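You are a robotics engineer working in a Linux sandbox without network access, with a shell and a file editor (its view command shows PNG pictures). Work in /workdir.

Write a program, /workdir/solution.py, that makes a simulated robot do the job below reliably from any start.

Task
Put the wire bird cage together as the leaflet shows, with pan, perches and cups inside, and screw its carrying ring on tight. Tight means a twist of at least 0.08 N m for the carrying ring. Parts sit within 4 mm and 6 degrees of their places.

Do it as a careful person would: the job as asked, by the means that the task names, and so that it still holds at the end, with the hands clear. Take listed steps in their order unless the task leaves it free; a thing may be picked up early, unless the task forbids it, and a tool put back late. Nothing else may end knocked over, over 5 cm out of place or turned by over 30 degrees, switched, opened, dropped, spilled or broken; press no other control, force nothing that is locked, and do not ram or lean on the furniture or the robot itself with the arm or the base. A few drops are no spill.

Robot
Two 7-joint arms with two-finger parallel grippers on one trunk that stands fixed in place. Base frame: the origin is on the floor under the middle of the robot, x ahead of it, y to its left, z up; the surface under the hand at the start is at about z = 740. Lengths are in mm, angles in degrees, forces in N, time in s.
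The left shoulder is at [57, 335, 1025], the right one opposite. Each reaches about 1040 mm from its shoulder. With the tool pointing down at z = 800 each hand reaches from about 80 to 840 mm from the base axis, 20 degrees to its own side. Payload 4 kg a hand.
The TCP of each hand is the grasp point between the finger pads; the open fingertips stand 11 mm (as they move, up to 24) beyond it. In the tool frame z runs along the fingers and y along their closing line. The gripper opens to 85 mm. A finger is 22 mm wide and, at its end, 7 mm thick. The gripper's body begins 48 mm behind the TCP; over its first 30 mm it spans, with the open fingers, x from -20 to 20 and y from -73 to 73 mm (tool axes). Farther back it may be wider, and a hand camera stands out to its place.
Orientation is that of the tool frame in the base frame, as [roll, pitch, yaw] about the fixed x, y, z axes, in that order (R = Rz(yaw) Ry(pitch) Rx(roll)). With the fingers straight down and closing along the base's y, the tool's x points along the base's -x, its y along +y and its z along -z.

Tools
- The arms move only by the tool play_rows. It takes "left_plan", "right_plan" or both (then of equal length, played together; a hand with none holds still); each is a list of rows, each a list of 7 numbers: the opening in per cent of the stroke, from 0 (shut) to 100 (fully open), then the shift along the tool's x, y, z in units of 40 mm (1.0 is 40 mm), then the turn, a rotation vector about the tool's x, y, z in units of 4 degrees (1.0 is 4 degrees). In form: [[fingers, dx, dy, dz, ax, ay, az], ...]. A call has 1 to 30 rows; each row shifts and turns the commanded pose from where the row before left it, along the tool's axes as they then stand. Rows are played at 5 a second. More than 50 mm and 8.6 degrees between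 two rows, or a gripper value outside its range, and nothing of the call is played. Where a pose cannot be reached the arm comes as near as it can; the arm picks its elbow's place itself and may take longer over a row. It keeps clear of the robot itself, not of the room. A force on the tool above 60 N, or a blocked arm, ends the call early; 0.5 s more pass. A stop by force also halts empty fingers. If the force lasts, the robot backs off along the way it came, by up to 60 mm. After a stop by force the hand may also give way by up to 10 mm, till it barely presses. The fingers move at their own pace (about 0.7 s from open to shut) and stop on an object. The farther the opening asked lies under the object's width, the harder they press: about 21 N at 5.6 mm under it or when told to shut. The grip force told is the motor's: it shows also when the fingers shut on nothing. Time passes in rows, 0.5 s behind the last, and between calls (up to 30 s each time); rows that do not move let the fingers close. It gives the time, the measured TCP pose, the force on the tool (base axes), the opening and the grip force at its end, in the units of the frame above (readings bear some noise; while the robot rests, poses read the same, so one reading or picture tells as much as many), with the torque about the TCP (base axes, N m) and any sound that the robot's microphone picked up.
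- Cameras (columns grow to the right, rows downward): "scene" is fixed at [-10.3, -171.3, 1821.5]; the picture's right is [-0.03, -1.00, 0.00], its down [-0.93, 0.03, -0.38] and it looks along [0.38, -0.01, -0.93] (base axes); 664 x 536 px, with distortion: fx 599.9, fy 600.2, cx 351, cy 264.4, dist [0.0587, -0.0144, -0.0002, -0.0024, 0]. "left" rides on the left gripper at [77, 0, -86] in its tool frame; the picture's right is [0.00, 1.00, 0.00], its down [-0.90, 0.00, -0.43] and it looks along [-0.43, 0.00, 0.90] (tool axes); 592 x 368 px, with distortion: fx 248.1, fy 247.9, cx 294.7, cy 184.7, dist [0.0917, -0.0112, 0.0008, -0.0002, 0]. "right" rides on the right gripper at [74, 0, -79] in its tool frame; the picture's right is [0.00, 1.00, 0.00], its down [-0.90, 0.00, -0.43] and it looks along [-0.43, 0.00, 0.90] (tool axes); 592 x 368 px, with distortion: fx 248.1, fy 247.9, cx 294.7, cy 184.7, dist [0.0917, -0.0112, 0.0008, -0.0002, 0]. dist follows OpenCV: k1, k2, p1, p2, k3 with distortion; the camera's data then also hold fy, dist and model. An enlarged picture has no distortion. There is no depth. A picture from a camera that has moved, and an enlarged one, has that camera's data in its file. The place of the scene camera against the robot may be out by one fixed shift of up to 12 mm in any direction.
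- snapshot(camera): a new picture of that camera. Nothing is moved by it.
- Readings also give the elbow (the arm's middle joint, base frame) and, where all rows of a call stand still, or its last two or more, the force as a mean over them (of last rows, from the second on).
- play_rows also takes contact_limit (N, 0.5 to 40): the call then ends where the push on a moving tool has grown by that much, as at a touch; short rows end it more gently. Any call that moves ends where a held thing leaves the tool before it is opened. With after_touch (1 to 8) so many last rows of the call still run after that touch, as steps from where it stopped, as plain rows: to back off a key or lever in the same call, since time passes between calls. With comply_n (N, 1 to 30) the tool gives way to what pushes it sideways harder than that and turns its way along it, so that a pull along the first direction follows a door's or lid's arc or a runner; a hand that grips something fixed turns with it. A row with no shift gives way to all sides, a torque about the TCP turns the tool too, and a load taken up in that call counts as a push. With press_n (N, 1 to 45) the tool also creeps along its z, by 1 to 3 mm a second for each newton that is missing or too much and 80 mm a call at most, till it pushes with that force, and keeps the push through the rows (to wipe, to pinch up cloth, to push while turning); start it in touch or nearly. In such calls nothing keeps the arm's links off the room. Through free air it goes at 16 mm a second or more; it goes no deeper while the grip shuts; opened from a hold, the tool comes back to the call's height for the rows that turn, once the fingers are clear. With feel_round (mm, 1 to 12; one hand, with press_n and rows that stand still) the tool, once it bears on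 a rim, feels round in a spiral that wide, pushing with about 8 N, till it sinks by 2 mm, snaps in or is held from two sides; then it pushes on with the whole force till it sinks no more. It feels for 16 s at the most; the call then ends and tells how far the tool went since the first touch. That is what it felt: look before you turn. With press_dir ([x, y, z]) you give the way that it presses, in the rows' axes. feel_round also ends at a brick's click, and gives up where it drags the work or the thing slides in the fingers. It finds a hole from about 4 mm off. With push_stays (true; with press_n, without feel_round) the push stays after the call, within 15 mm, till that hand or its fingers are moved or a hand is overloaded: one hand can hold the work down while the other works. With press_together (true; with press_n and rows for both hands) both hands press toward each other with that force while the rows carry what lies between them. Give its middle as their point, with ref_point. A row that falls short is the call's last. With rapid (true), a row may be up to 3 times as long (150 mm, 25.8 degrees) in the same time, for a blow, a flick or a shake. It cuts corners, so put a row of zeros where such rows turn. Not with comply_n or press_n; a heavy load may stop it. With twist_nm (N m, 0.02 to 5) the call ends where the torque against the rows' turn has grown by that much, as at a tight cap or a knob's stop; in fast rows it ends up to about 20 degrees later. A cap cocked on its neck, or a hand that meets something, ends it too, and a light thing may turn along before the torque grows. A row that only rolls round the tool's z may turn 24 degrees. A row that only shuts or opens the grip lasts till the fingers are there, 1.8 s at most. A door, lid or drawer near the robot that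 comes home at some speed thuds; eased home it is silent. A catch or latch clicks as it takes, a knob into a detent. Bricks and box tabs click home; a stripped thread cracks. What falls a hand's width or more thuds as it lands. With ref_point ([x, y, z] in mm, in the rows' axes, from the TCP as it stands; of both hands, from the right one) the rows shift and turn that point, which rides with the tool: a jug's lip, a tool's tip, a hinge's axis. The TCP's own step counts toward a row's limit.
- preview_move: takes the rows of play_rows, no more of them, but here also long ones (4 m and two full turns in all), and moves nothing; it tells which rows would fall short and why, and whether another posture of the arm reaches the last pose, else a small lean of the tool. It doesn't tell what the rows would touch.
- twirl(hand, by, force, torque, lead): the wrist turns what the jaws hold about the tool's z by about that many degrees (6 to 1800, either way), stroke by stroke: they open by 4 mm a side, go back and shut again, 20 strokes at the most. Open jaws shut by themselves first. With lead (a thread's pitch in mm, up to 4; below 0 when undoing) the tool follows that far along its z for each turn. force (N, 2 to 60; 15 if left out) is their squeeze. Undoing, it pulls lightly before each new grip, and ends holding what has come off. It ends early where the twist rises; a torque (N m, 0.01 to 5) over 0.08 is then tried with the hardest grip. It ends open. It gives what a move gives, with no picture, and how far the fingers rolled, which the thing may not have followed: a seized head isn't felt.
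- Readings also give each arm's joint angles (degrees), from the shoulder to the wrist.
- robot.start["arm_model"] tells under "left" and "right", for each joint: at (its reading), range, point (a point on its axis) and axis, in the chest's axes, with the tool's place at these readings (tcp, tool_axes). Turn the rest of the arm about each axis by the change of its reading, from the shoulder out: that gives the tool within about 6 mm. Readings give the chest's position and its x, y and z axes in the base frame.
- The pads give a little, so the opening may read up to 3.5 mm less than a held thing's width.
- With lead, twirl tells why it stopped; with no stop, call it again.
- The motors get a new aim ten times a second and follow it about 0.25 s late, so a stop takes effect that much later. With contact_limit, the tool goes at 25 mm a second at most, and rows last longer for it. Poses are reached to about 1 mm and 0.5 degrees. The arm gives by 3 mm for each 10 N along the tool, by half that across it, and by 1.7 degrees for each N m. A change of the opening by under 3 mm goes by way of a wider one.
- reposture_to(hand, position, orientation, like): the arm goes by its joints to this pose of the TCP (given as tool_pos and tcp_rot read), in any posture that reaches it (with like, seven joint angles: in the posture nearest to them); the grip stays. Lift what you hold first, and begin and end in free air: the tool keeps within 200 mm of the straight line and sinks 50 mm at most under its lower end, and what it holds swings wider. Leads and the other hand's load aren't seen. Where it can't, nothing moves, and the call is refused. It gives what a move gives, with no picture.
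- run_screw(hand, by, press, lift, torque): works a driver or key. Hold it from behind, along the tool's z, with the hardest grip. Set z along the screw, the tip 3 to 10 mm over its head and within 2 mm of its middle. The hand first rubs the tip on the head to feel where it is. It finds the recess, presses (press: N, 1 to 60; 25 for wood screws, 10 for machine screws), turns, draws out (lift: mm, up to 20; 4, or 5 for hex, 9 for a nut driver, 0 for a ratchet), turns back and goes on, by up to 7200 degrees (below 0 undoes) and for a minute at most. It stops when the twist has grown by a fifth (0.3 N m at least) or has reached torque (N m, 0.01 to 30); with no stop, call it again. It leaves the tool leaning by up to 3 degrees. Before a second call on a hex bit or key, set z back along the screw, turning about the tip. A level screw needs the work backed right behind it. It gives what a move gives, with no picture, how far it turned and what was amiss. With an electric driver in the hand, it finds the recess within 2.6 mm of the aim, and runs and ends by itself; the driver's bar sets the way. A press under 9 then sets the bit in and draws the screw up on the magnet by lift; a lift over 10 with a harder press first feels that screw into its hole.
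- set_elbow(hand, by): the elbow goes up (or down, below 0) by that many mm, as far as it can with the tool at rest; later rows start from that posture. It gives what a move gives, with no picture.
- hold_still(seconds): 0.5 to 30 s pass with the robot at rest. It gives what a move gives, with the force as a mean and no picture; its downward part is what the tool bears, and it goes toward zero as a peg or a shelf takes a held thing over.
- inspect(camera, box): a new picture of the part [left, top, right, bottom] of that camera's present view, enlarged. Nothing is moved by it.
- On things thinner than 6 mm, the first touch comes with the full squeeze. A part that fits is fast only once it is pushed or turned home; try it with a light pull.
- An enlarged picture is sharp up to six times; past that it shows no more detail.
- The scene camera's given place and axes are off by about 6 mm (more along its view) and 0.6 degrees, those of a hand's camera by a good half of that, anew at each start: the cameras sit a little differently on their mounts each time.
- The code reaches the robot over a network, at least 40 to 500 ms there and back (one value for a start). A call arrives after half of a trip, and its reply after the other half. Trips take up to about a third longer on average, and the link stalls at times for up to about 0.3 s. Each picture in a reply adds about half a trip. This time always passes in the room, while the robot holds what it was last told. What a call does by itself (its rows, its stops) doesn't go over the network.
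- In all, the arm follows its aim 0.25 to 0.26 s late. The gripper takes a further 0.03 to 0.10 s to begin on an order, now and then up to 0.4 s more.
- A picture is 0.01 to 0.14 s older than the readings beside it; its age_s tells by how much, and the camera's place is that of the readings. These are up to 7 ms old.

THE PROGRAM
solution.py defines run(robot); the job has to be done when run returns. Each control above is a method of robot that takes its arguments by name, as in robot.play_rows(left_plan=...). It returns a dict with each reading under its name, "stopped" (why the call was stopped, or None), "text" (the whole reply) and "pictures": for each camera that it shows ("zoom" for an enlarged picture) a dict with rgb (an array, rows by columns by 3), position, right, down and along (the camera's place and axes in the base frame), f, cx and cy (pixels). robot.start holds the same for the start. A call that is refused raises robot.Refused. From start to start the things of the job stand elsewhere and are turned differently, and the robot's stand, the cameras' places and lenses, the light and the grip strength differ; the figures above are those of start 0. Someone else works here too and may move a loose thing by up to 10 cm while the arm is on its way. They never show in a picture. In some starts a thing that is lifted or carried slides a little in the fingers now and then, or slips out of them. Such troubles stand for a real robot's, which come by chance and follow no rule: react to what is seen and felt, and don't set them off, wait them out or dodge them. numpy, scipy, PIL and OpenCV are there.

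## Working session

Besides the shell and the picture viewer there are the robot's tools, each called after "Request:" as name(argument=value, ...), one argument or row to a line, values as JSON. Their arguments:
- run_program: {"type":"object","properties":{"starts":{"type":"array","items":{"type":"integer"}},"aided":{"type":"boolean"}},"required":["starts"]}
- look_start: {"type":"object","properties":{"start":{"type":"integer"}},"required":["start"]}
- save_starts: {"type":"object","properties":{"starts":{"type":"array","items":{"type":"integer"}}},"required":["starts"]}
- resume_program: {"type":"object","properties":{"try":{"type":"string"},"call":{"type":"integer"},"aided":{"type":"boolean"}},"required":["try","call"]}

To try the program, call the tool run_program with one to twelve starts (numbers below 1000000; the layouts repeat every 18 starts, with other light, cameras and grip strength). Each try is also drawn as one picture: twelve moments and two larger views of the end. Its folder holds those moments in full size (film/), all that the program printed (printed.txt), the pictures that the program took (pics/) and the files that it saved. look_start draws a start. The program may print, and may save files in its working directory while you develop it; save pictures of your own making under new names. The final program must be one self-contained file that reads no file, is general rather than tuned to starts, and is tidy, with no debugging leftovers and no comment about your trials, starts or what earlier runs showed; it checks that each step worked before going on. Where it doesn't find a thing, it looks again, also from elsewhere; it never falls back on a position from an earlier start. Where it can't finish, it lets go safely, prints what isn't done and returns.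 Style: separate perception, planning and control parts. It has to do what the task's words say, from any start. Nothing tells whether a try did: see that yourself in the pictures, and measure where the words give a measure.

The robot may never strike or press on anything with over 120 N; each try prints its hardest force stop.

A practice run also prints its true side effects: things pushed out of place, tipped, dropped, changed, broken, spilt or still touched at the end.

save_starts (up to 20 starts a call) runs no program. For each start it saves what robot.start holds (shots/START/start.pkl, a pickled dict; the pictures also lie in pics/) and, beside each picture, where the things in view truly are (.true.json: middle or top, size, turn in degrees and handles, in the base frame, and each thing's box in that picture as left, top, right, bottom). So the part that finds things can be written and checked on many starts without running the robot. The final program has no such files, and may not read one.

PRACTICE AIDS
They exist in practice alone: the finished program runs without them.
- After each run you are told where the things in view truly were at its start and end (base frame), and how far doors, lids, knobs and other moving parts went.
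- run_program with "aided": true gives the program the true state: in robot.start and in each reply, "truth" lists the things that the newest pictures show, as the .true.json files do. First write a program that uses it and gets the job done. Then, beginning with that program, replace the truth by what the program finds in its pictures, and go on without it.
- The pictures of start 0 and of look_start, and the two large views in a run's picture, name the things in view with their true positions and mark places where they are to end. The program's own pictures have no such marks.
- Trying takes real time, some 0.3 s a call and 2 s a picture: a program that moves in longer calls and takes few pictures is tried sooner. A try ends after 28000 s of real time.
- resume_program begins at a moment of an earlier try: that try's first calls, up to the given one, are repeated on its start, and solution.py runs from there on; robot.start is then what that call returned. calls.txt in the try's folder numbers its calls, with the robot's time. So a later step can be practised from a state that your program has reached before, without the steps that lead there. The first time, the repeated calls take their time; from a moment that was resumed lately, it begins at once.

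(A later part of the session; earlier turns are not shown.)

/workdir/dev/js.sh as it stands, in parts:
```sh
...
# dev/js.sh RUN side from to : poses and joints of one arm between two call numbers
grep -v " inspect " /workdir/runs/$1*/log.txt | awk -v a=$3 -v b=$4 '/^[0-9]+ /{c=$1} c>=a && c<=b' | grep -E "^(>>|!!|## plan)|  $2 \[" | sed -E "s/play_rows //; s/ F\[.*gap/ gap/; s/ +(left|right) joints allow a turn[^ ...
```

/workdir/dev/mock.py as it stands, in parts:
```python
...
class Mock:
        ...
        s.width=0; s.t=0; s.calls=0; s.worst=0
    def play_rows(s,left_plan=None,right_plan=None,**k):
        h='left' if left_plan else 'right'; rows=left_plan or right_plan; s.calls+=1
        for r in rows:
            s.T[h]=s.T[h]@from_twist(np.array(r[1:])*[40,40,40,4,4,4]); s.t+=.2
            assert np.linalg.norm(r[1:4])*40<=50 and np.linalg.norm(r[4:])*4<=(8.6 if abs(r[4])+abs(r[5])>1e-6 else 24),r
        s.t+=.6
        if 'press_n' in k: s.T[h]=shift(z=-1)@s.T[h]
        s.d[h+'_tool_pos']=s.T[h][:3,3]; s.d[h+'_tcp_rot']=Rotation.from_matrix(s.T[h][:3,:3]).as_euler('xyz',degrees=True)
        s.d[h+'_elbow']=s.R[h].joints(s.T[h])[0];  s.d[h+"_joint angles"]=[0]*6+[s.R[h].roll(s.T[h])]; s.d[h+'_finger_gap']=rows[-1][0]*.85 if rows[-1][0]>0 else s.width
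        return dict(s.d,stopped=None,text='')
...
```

Request:
run_program(
  starts=[72,74,75,76,77,78,79,81],
)

```text
start 72: the program ran to its end; ended at 824 s after 411 calls; force stops 0; side effects: none; picture: runs/028_start72/film.png
truly, at the start (base frame, mm): cage base middle [468.0, -182.0, 818.0], turned -94.0 degrees; tin pan middle [327.0, -435.0, 758.0], turned -90.0 degrees; cage roof middle [534.0, -520.0, 791.0], turned -175.0 degrees; long cage wall middle [568.0, 143.0, 819.0], turned -98.0 degrees; long cage wall middle [499.0, 152.0, 819.0], turned -98.0 degrees; ringed cage wall middle [422.0, 163.0, 817.0], turned -98.0 degrees; cage door wall middle [327.0, 175.0, 819.0], turned -98.0 degrees; wooden perch middle [342.0, 65.0, 764.0], turned -98.0 degrees; blue feed cup middle [301.0, -643.0, 756.0], turned -180.0 degrees; wooden perch middle [336.0, 23.0, 764.0], turned -98.0 degrees; blue feed cup middle [285.0, -187.0, 756.0], turned -51.0 degrees; carrying ring middle [538.0, -713.0, 765.0], turned 26.0 degrees; leaflet middle [738.0, -155.0, 873.0], turned -87.0 degrees; parts board middle [431.0, 126.0, 755.0], turned -98.0 degrees; parts board middle [425.0, -470.0, 744.0], turned -90.0 degrees
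truly, at the end (base frame, mm): cage base middle [469.0, -181.0, 818.0], turned -94.0 degrees; tin pan middle [468.0, -180.0, 763.0], turned -94.0 degrees; cage roof middle [469.0, -181.0, 930.0], turned -94.0 degrees; long cage wall middle [403.0, -177.0, 824.0], turned -94.0 degrees; long cage wall middle [535.0, -185.0, 824.0], turned 86.0 degrees; ringed cage wall middle [464.0, -261.0, 824.0], turned -4.0 degrees; cage door wall middle [475.0, -81.0, 824.0], turned 176.0 degrees; wooden perch middle [471.0, -141.0, 846.0], turned -94.0 degrees; blue feed cup middle [494.0, -259.0, 855.0], turned -140.0 degrees; wooden perch middle [468.0, -221.0, 846.0], turned -94.0 degrees; blue feed cup middle [435.0, -256.0, 855.0], turned -67.0 degrees; carrying ring middle [469.0, -181.0, 989.0], turned -64.0 degrees; parts board middle [425.0, -470.0, 744.0], turned -90.0 degrees

start 74: the program ran to its end; ended at 699 s after 395 calls; force stops 0; side effects: none; picture: runs/028_start74/film.png
truly, at the start (base frame, mm): cage base middle [449.0, -84.0, 818.0], turned -91.0 degrees; tin pan middle [342.0, -364.0, 758.0], turned -85.0 degrees; cage roof middle [575.0, -454.0, 789.0], turned 76.0 degrees; long cage wall middle [577.0, 297.0, 819.0], turned -88.0 degrees; long cage wall middle [507.0, 294.0, 819.0], turned -88.0 degrees; ringed cage wall middle [290.0, 5.0, 761.0], turned 85.0 degrees; cage door wall middle [334.0, 288.0, 819.0], turned -88.0 degrees; wooden perch middle [368.0, 182.0, 764.0], turned -88.0 degrees; blue feed cup middle [292.0, -159.0, 756.0], turned 20.0 degrees; wooden perch middle [369.0, 139.0, 764.0], turned -88.0 degrees; blue feed cup middle [391.0, -616.0, 756.0], turned 124.0 degrees; carrying ring middle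 [306.0, -546.0, 774.0], turned 23.0 degrees; parts board middle [445.0, 257.0, 755.0], turned -88.0 degrees
truly, at the end (base frame, mm): cage base middle [449.0, -83.0, 818.0], turned -91.0 degrees; tin pan middle [449.0, -82.0, 763.0], turned -91.0 degrees; cage roof middle [575.0, -454.0, 789.0], turned 76.0 degrees; long cage wall middle [383.0, -81.0, 824.0], turned -91.0 degrees; long cage wall middle [515.0, -83.0, 824.0], turned 89.0 degrees; ringed cage wall middle [290.0, 3.0, 761.0], turned 86.0 degrees; cage door wall middle [450.0, 17.0, 824.0], turned 179.0 degrees; wooden perch middle [368.0, 182.0, 764.0], turned -88.0 degrees; blue feed cup middle [292.0, -159.0, 756.0], turned 20.0 degrees; wooden perch middle [369.0, 139.0, 764.0], turned -88.0 degrees; blue feed cup middle [391.0, -616.0, 756.0], turned 124.0 degrees; carrying ring middle [306.0, -546.0, 774.0], turned 23.0 degrees; parts board middle [445.0, 257.0, 755.0], turned -88.0 degrees; parts board middle [443.0, -390.0, 744.0], turned -85.0 degrees
Setback: the long wall is not where it was.
Setback: the ringed wall is not between the fingers.
Setback: the ringed wall is not between the fingers.
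Setback: the ringed wall is not between the fingers.
Setback: the ringed wall is not between the fingers.
Setback: the ringed wall is not between the fingers.
Setback: the ringed wall is not between the fingers.
Setback: the ringed wall is not between the fingers.
Setback: the ringed wall is not between the fingers.
Setback: the ringed wall is not between the fingers.
Setback: the ringed wall is not between the fingers.
Giving up because the ringed wall is not between the fingers. Not fitted: ringed wall, perch, perch, roof, cup, cup, carrying ring.

start 75: the program ran to its end; ended at 826 s after 416 calls; force stops 0; side effects: none; picture: runs/028_start75/film.png
truly, at the start (base frame, mm): cage base middle [395.0, -168.0, 818.0], turned -164.0 degrees; tin pan middle [351.0, -469.0, 758.0], turned -93.0 degrees; cage roof middle [568.0, -618.0, 789.0], turned 61.0 degrees; long cage wall middle [563.0, 176.0, 819.0], turned -89.0 degrees; long cage wall middle [493.0, 175.0, 819.0], turned -89.0 degrees; ringed cage wall middle [415.0, 174.0, 817.0], turned -89.0 degrees; cage door wall middle [319.0, 173.0, 819.0], turned -89.0 degrees; wooden perch middle [351.0, 66.0, 764.0], turned -89.0 degrees; blue feed cup middle [299.0, -640.0, 765.0], turned 13.0 degrees; wooden perch middle [352.0, 23.0, 764.0], turned -89.0 degrees; blue feed cup middle [380.0, -673.0, 756.0], turned 34.0 degrees; parts board middle [430.0, 139.0, 755.0], turned -89.0 degrees; leaflet middle [754.0, -180.0, 873.0], turned -95.0 degrees; parts board middle [447.0, -509.0, 744.0], turned -93.0 degrees
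truly, at the end (base frame, mm): cage base middle [396.0, -168.0, 818.0], turned -164.0 degrees; tin pan middle [396.0, -168.0, 763.0], turned 16.0 degrees; cage roof middle [396.0, -168.0, 930.0], turned -164.0 degrees; long cage wall middle [414.0, -231.0, 824.0], turned 16.0 degrees; long cage wall middle [378.0, -104.0, 824.0], turned -164.0 degrees; ringed cage wall middle [319.0, -190.0, 824.0], turned -74.0 degrees; cage door wall middle [492.0, -140.0, 824.0], turned 106.0 degrees; wooden perch middle [435.0, -156.0, 846.0], turned -164.0 degrees; blue feed cup middle [314.0, -161.0, 855.0], turned 97.0 degrees; wooden perch middle [357.0, -178.0, 846.0], turned -164.0 degrees; blue feed cup middle [331.0, -219.0, 855.0], turned 107.0 degrees; carrying ring middle [396.0, -168.0, 989.0], turned -59.0 degrees; parts board middle [447.0, -509.0, 744.0], turned -93.0 degrees

start 76: the program ran to its end; ended at 813 s after 415 calls; force stops 0; side effects: none; picture: runs/028_start76/film.png
truly, at the start (base frame, mm): cage base middle [543.0, -194.0, 818.0], turned -175.0 degrees; tin pan middle [330.0, -371.0, 758.0], turned 91.0 degrees; cage roof middle [632.0, -503.0, 791.0], turned 169.0 degrees; long cage wall middle [609.0, 117.0, 819.0], turned -99.0 degrees; long cage wall middle [540.0, 127.0, 819.0], turned -99.0 degrees; ringed cage wall middle [463.0, 139.0, 817.0], turned -99.0 degrees; cage door wall middle [368.0, 153.0, 819.0], turned -99.0 degrees; wooden perch middle [382.0, 43.0, 764.0], turned -99.0 degrees; blue feed cup middle [289.0, -601.0, 757.0], turned 91.0 degrees; wooden perch middle [376.0, 0.0, 764.0], turned -99.0 degrees; blue feed cup middle [601.0, -697.0, 756.0], turned -79.0 degrees; carrying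 ring middle [388.0, -723.0, 765.0], turned 158.0 degrees; parts board middle [472.0, 102.0, 755.0], turned -99.0 degrees; parts board middle [475.0, -470.0, 744.0], turned -90.0 degrees
truly, at the end (base frame, mm): cage base middle [545.0, -194.0, 818.0], turned -175.0 degrees; tin pan middle [544.0, -194.0, 763.0], turned 5.0 degrees; cage roof middle [546.0, -193.0, 930.0], turned -175.0 degrees; long cage wall middle [539.0, -129.0, 824.0], turned -175.0 degrees; long cage wall middle [551.0, -260.0, 824.0], turned 5.0 degrees; ringed cage wall middle [465.0, -202.0, 824.0], turned -85.0 degrees; cage door wall middle [645.0, -185.0, 824.0], turned 95.0 degrees; wooden perch middle [585.0, -190.0, 846.0], turned -175.0 degrees; blue feed cup middle [471.0, -231.0, 855.0], turned 155.0 degrees; wooden perch middle [505.0, -198.0, 846.0], turned -175.0 degrees; blue feed cup middle [466.0, -172.0, 855.0], turned -26.0 degrees; carrying ring middle [546.0, -193.0, 989.0], turned -70.0 degrees; parts board middle [475.0, -470.0, 744.0], turned -90.0 degrees

start 77: the program ran to its end; ended at 768 s after 397 calls; force stops 0; side effects: none; picture: runs/028_start77/film.png
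truly, at the start (base frame, mm): cage base middle [579.0, -27.0, 818.0], turned 179.0 degrees; tin pan middle [419.0, -378.0, 758.0], turned -86.0 degrees; cage roof middle [592.0, -376.0, 791.0], turned -86.0 degrees; long cage wall middle [652.0, 283.0, 819.0], turned -87.0 degrees; long cage wall middle [582.0, 280.0, 819.0], turned -87.0 degrees; ringed cage wall middle [504.0, 276.0, 817.0], turned -87.0 degrees; cage door wall middle [408.0, 271.0, 819.0], turned -87.0 degrees; wooden perch middle [444.0, 165.0, 764.0], turned -87.0 degrees; blue feed cup middle [518.0, -616.0, 756.0], turned -161.0 degrees; wooden perch middle [446.0, 122.0, 764.0], turned -87.0 degrees; blue feed cup middle [699.0, -592.0, 756.0], turned 70.0 degrees; carrying ring middle [545.0, -548.0, 774.0], turned -105.0 degrees; parts board middle [520.0, 241.0, 755.0], turned -87.0 degrees; leaflet middle [823.0, -43.0, 873.0], turned -87.0 degrees; parts board middle [519.0, -406.0, 744.0], turned -86.0 degrees
truly, at the end (base frame, mm): cage base middle [579.0, -27.0, 818.0], turned 179.0 degrees; tin pan middle [579.0, -26.0, 763.0], turned 179.0 degrees; cage roof middle [578.0, -27.0, 930.0], turned -1.0 degrees; long cage wall middle [578.0, -93.0, 824.0], turned -1.0 degrees; long cage wall middle [581.0, 39.0, 824.0], turned 179.0 degrees; ringed cage wall middle [499.0, -24.0, 824.0], turned -91.0 degrees; cage door wall middle [679.0, -29.0, 824.0], turned 89.0 degrees; wooden perch middle [539.0, -26.0, 846.0], turned 179.0 degrees; blue feed cup middle [503.0, 6.0, 855.0], turned -78.0 degrees; wooden perch middle [619.0, -27.0, 846.0], turned 179.0 degrees; blue feed cup middle [501.0, -55.0, 855.0], turned 125.0 degrees; carrying ring middle [578.0, -27.0, 989.0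], turned 118.0 degrees; parts board middle [519.0, -406.0, 744.0], turned -86.0 degrees

start 78: the program ran to its end; ended at 944 s after 525 calls; force stops 0; side effects: none; picture: runs/028_start78/film.png
truly, at the start (base frame, mm): cage base middle [349.0, -173.0, 818.0], turned -105.0 degrees; tin pan middle [327.0, -435.0, 758.0], turned -90.0 degrees; cage roof middle [500.0, -445.0, 791.0], turned -90.0 degrees; long cage wall middle [553.0, 155.0, 819.0], turned -91.0 degrees; long cage wall middle [483.0, 156.0, 819.0], turned -91.0 degrees; ringed cage wall middle [405.0, 158.0, 817.0], turned -91.0 degrees; cage door wall middle [309.0, 160.0, 819.0], turned -91.0 degrees; wooden perch middle [336.0, 53.0, 764.0], turned -91.0 degrees; blue feed cup middle [528.0, -719.0, 756.0], turned 165.0 degrees; wooden perch middle [335.0, 10.0, 764.0], turned -91.0 degrees; blue feed cup middle [339.0, -567.0, 765.0], turned -153.0 degrees; carrying ring middle [374.0, -673.0, 765.0], turned 14.0 degrees; leaflet middle [774.0, -126.0, 873.0], turned -78.0 degrees; parts board middle [418.0, 123.0, 755.0], turned -91.0 degrees; parts board middle [425.0, -470.0, 744.0], turned -90.0 degrees
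truly, at the end (base frame, mm): cage base middle [349.0, -172.0, 818.0], turned -105.0 degrees; tin pan middle [347.0, -172.0, 763.0], turned -104.0 degrees; cage roof middle [348.0, -171.0, 930.0], turned -105.0 degrees; long cage wall middle [284.0, -155.0, 824.0], turned -105.0 degrees; long cage wall middle [413.0, -189.0, 824.0], turned 75.0 degrees; ringed cage wall middle [328.0, -250.0, 824.0], turned -15.0 degrees; cage door wall middle [374.0, -76.0, 824.0], turned 165.0 degrees; wooden perch middle [358.0, -133.0, 846.0], turned -105.0 degrees; blue feed cup middle [358.0, -255.0, 855.0], turned -150.0 degrees; wooden perch middle [338.0, -210.0, 846.0], turned -105.0 degrees; blue feed cup middle [300.0, -240.0, 855.0], turned -89.0 degrees; carrying ring middle [348.0, -171.0, 989.0], turned -150.0 degrees; parts board middle [425.0, -470.0, 744.0], turned -90.0 degrees
Setback: the carrying ring has slipped out of the fingers.
Setback: the carrying ring is not where it was.
Setback: the carrying ring is not where it was.
Setback: the carrying ring is not where it was.
Setback: the carrying ring has slipped out of the fingers.

start 79: the program ran to its end; ended at 883 s after 475 calls; force stops 0; side effects: none; picture: runs/028_start79/film.png
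truly, at the start (base frame, mm): cage base middle [380.0, -169.0, 818.0], turned -163.0 degrees; tin pan middle [351.0, -429.0, 758.0], turned -90.0 degrees; cage roof middle [524.0, -440.0, 791.0], turned -90.0 degrees; long cage wall middle [576.0, 152.0, 819.0], turned -95.0 degrees; long cage wall middle [506.0, 158.0, 819.0], turned -95.0 degrees; ringed cage wall middle [428.0, 165.0, 817.0], turned -95.0 degrees; cage door wall middle [333.0, 173.0, 819.0], turned -95.0 degrees; wooden perch middle [354.0, 64.0, 764.0], turned -95.0 degrees; blue feed cup middle [380.0, -574.0, 765.0], turned -91.0 degrees; wooden perch middle [350.0, 21.0, 764.0], turned -95.0 degrees; blue feed cup middle [442.0, -687.0, 756.0], turned 127.0 degrees; carrying ring middle [435.0, -647.0, 756.0], turned 28.0 degrees; parts board middle [440.0, 129.0, 755.0], turned -95.0 degrees; leaflet middle [769.0, -205.0, 873.0], turned -89.0 degrees; parts board middle [449.0, -464.0, 744.0], turned -90.0 degrees
truly, at the end (base frame, mm): cage base middle [350.0, -227.0, 818.0], turned -174.0 degrees; tin pan middle [350.0, -229.0, 763.0], turned 6.0 degrees; cage roof middle [350.0, -227.0, 930.0], turned 5.0 degrees; long cage wall middle [357.0, -293.0, 824.0], turned 6.0 degrees; long cage wall middle [343.0, -161.0, 824.0], turned -174.0 degrees; ringed cage wall middle [430.0, -220.0, 824.0], turned 96.0 degrees; cage door wall middle [250.0, -237.0, 824.0], turned -84.0 degrees; wooden perch middle [389.0, -223.0, 846.0], turned -174.0 degrees; blue feed cup middle [430.0, -250.0, 855.0], turned -50.0 degrees; wooden perch middle [310.0, -233.0, 846.0], turned -174.0 degrees; blue feed cup middle [424.0, -190.0, 855.0], turned -163.0 degrees; carrying ring middle [350.0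, -227.0, 989.0], turned -68.0 degrees; parts board middle [448.0, -466.0, 744.0], turned -90.0 degrees
Setback: there is no free way for the left hand.
Setback: there is no free way for the left hand.
Setback: there is no free way for the left hand.
Setback: the base is not where it was.
Setback: there is no free way for the left hand.
Setback: there is no free way for the left hand.

start 81: the program ran to its end; ended at 833 s after 418 calls; force stops 0; side effects: none; picture: runs/028_start81/film.png
truly, at the start (base frame, mm): cage base middle [540.0, -184.0, 818.0], turned 83.0 degrees; tin pan middle [379.0, -446.0, 758.0], turned -91.0 degrees; cage roof middle [552.0, -459.0, 791.0], turned -91.0 degrees; long cage wall middle [623.0, 141.0, 819.0], turned -95.0 degrees; long cage wall middle [553.0, 146.0, 819.0], turned -95.0 degrees; ringed cage wall middle [475.0, 153.0, 817.0], turned -95.0 degrees; cage door wall middle [380.0, 160.0, 819.0], turned -95.0 degrees; wooden perch middle [401.0, 51.0, 764.0], turned -95.0 degrees; blue feed cup middle [282.0, -580.0, 757.0], turned -123.0 degrees; wooden perch middle [398.0, 8.0, 764.0], turned -95.0 degrees; blue feed cup middle [348.0, -680.0, 756.0], turned 152.0 degrees; carrying ring middle [535.0, -624.0, 774.0], turned -177.0 degrees; parts board middle [487.0, 117.0, 755.0], turned -95.0 degrees; leaflet middle [825.0, -177.0, 873.0], turned -90.0 degrees; parts board middle [476.0, -483.0, 744.0], turned -91.0 degrees
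truly, at the end (base frame, mm): cage base middle [540.0, -184.0, 818.0], turned 83.0 degrees; tin pan middle [539.0, -185.0, 763.0], turned -97.0 degrees; cage roof middle [540.0, -185.0, 930.0], turned -98.0 degrees; long cage wall middle [474.0, -176.0, 824.0], turned -97.0 degrees; long cage wall middle [605.0, -193.0, 824.0], turned 83.0 degrees; ringed cage wall middle [550.0, -105.0, 824.0], turned 173.0 degrees; cage door wall middle [528.0, -283.0, 824.0], turned -7.0 degrees; wooden perch middle [545.0, -145.0, 846.0], turned -97.0 degrees; blue feed cup middle [580.0, -111.0, 855.0], turned 35.0 degrees; wooden perch middle [534.0, -224.0, 846.0], turned -97.0 degrees; blue feed cup middle [521.0, -105.0, 855.0], turned -127.0 degrees; carrying ring middle [540.0, -185.0, 989.0], turned -69.0 degrees; parts board middle [476.0, -483.0, 744.0], turned -91.0 degrees
```

```bash
cd /workdir; ls runs/028_start74 | head -20; grep -v " inspect " runs/028_start74/log.txt | awk '/## plan ringed/{p=1} p' | sed -E "s/play_rows //; s/ +(left|right) joints allow a turn[^|]*//; s/ J\[[^]]*\]//; s/'(left|right)_plan'/n/; s/, 'press_dir.*\]\}//" | grep -v preview | cut -c1-220 | head -40
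```

```text
calls.txt
film
film.png
fits
log.txt
pics
printed.txt
solution.py
views
## plan ringed wall left grip H0 cost 2.80 from [220.29  10.79 745.4 ] yaw 85.41 lean 90.08 to [ 380.   -200.    980.45] yaw 0.00 lean 0.00
>> pick cpu 154
195 352.1 {n: 30}  l [281.8, 5.9, 854.2] [179.7, -0.1, 175.3] F[-0.7, -0.7, -0.1] M[-0.03, 0.04, -0.02] gap 32.8
196 353.1 {n: 2}  l [281.8, 6.1, 826.5] [179.8, 0.0, 175.3] F[0.4, -0.2, 0.1] M[0.02, -0.01, 0.0] gap 32.8
  fit 99 RINGED_WALL q=0.98 n=600 [220.65  10.48 744.31] yaw 85.41 lean 90.02 moved [-0.28 -1.09  0.39 -0.05  0.   -0.15] ['v061_c197l']
198 355.0 {n: 4, 'comply_n': 30.0}  l [282.7, 6.0, 795.6] [-179.5, 0.0, 175.3] F[0.5, -0.2, -0.4] M[0.01, -0.02, 0.03] gap 32.8
199 356.7 {n: 5, 'comply_n': 30.0, 'contact_limit': 4}  l [282.6, 5.3, 767.8] [-179.5, 0.0, 175.3] F[0.3, -0.4, 0.0] M[-0.01, -0.01, 0.0] gap 32.8
200 358.2 {n: 5, 'press_n': 2.5  l [282.9, 4.9, 763.5] [-179.5, 0.1, 175.3] F[0.0, -0.7, 0.8] M[0.01, 0.03, -0.06] gap 32.8
201 359.4 {n: 1}  l [283.3, 5.1, 765.7] [-179.5, 0.0, 175.3] F[-0.5, 1.7, 8.6] M[0.05, 0.14, -0.03] gap 0.1
!! Setback: the ringed wall is not between the fingers.
>> recover cpu 156
202 361.0 {n: 1}  l [283.1, 5.5, 765.8] [-179.5, 0.0, 175.3] F[-0.3, 0.3, -0.7] M[-0.01, -0.05, -0.01] gap 32.8
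203 362.6 {n: 5, 'comply_n': 30.0}  l [283.1, 5.1, 815.9] [-179.5, 0.1, 175.3] F[0.4, 0.0, -0.5] M[0.0, 0.0, -0.02] gap 32.8
>> find ringed wall cpu 156
205 366.0 {n: 11}  l [225.9, -102.4, 997.0] [-179.5, 6.9, -119.3] F[0.3, 0.6, -0.1] M[-0.01, 0.01, 0.0] gap 85.1
208 370.7 {n: 17}  r [480.0, -500.1, 1138.5] [-180.0, 0.0, -0.1] F[0.4, 0.5, -0.4] M[0.04, 0.0, 0.01] gap 85.2
210 373.8 {n: 12}  l [371.5, -89.5, 997.8] [-179.8, 6.5, -47.3] F[-0.4, -0.5, -0.7] M[0.03, -0.05, -0.02] gap 85.1
  fit 100 RINGED_WALL q=0.95 n=1200 [220.44  11.56 745.62] yaw 85.43 lean 90.06 moved [ 1.06  1.31 -0.3   0.03  0.02  0.17] ['v062_c206l', 'v063_c211l']
  fit 101 RINGED_WALL q=0.78 n=1200 [219.4   -1.68 745.63] yaw 85.43 lean 90.07 moved [ 0.04 -0.    0.02  0.02 -0.01 -0.33] ['v062_c206l', 'v063_c211l']
  fit 102 RINGED_WALL q=0.76 n=1200 [221.5   24.78 745.59] yaw 85.43 lean 90.01 moved [-0.05 -0.02  0.   -0.04 -0.01 -0.22] ['v062_c206l', 'v063_c211l']
  fit 103 ? q=0.79 n=146 [220.27  11.55 745.42] yaw 85.43 lean 90.09 moved [-0.03 -0.2  -0.16  0.04 -0.01  0.02] ['v062_c206l', 'v063_c211l']
  fit 104 ? q=0.36 n=134 [220.32  11.77 745.89] yaw -94.55 lean 90.03 moved [-0.2  -0.28 -0.13  0.02 -0.02 -0.  ] ['v062_c206l', 'v063_c211l']
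>> examine ringed wall  cpu 160
213 378.0 {n: 3}  l [349.3, -64.5, 969.0] [-179.8, 6.5, -47.4] F[-0.5, -0.4, 0.2] M[0.03, -0.02, -0.04] gap 85.1
216 381.7 {n: 12}  l [242.1, -72.1, 968.9] [-179.5, 6.7, -119.5] F[0.2, -0.1, -0.6] M[0.03, -0.02, 0.02] gap 85.1
  fit 105 RINGED_WALL q=0.94 n=1200 [219.99  11.93 745.14] yaw 85.44 lean 90.07 moved [ 0.34 -0.48 -0.48  0.02  0.    0.17] ['v064_c214l', 'v065_c217l']
  fit 106 RINGED_WALL q=0.94 n=1200 [219.99  11.94 745.14] yaw 85.44 lean 90.07 moved [ 1.62  0.16  1.32  0.07 -0.27  0.14] ['v064_c214l', 'v065_c217l']
  fit 107 RINGED_WALL q=0.80 n=1200 [349.41   1.55 745.17] yaw -94.69 lean 90.29 moved [ 0.49  0.2   3.62  0.29 -0.49 -0.22] ['v064_c214l', 'v065_c217l']
  fit 108 RINGED_WALL q=0.73 n=1200 [217.93 -14.64 745.28] yaw 85.47 lean 90.18 moved [-0.44 -3.58  0.1   0.18  0.43 -0.32] ['v064_c214l', 'v065_c217l']
  fit 109 RINGED_WALL q=0.44 n=1200 [360.32   4.98 738.37] yaw 96.44 lean 73.01 moved [-1.39  1.3   1.41 -4.3   3.55  2.47] ['v064_c214l', 'v065_c217l']
  fit 110 RINGED_WALL q=0.80 n=1200 [218.96  -1.32 745.11] yaw 85.44 lean 90.09 moved [ 0.02  0.    0.03  0.02  0.   -0.35] ['v064_c214l', 'v065_c217l']
  fit 111 RINGED_WALL q=0.78 n=1200 [221.07  25.13 745.22] yaw 85.48 lean 90.13 moved [-0.08  0.04  0.03  0.06  0.04 -0.21] ['v064_c214l', 'v065_c217l']
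  fit 112 ? q=0.78 n=174 [219.75  12.   744.95] yaw 85.43 lean 90.12 moved [ 0.04 -0.19 -0.24  0.04 -0.01 -0.01] ['v064_c214l', 'v065_c217l']
  fit 113 ? q=0.30 n=156 [219.95  12.17 745.32] yaw -94.54 lean 90.06 moved [-0.23 -0.18 -0.06  0.02 -0.02  0.01] ['v064_c214l', 'v065_c217l']
>> choose  cpu 167
## plan ringed wall left grip H0 cost 2.77 from [219.99  11.93 745.14] yaw 85.44 lean 90.07 to [ 380.   -200.    980.45] yaw 0.00 lean 0.00
>> pick cpu 169
219 392.9 {n: 11}  l [282.1, 6.1, 828.6] [179.8, 0.0, 175.6] F[-0.1, 0.1, -0.4] M[0.02, 0.01, 0.05] gap 33.4
  fit 114 RINGED_WALL q=0.98 n=600 [220.47  11.41 744.14] yaw 85.42 lean 90.02 moved [-0.48 -1.    0.53 -0.06 -0.01 -0.31] ['v066_c220l']
221 394.8 {n: 4, 'comply_n': 30.0}  l [282.8, 6.8, 795.2] [-179.9, 0.0, 175.6] F[0.0, 1.1, -0.5] M[0.01, 0.0, 0.02] gap 33.4
```

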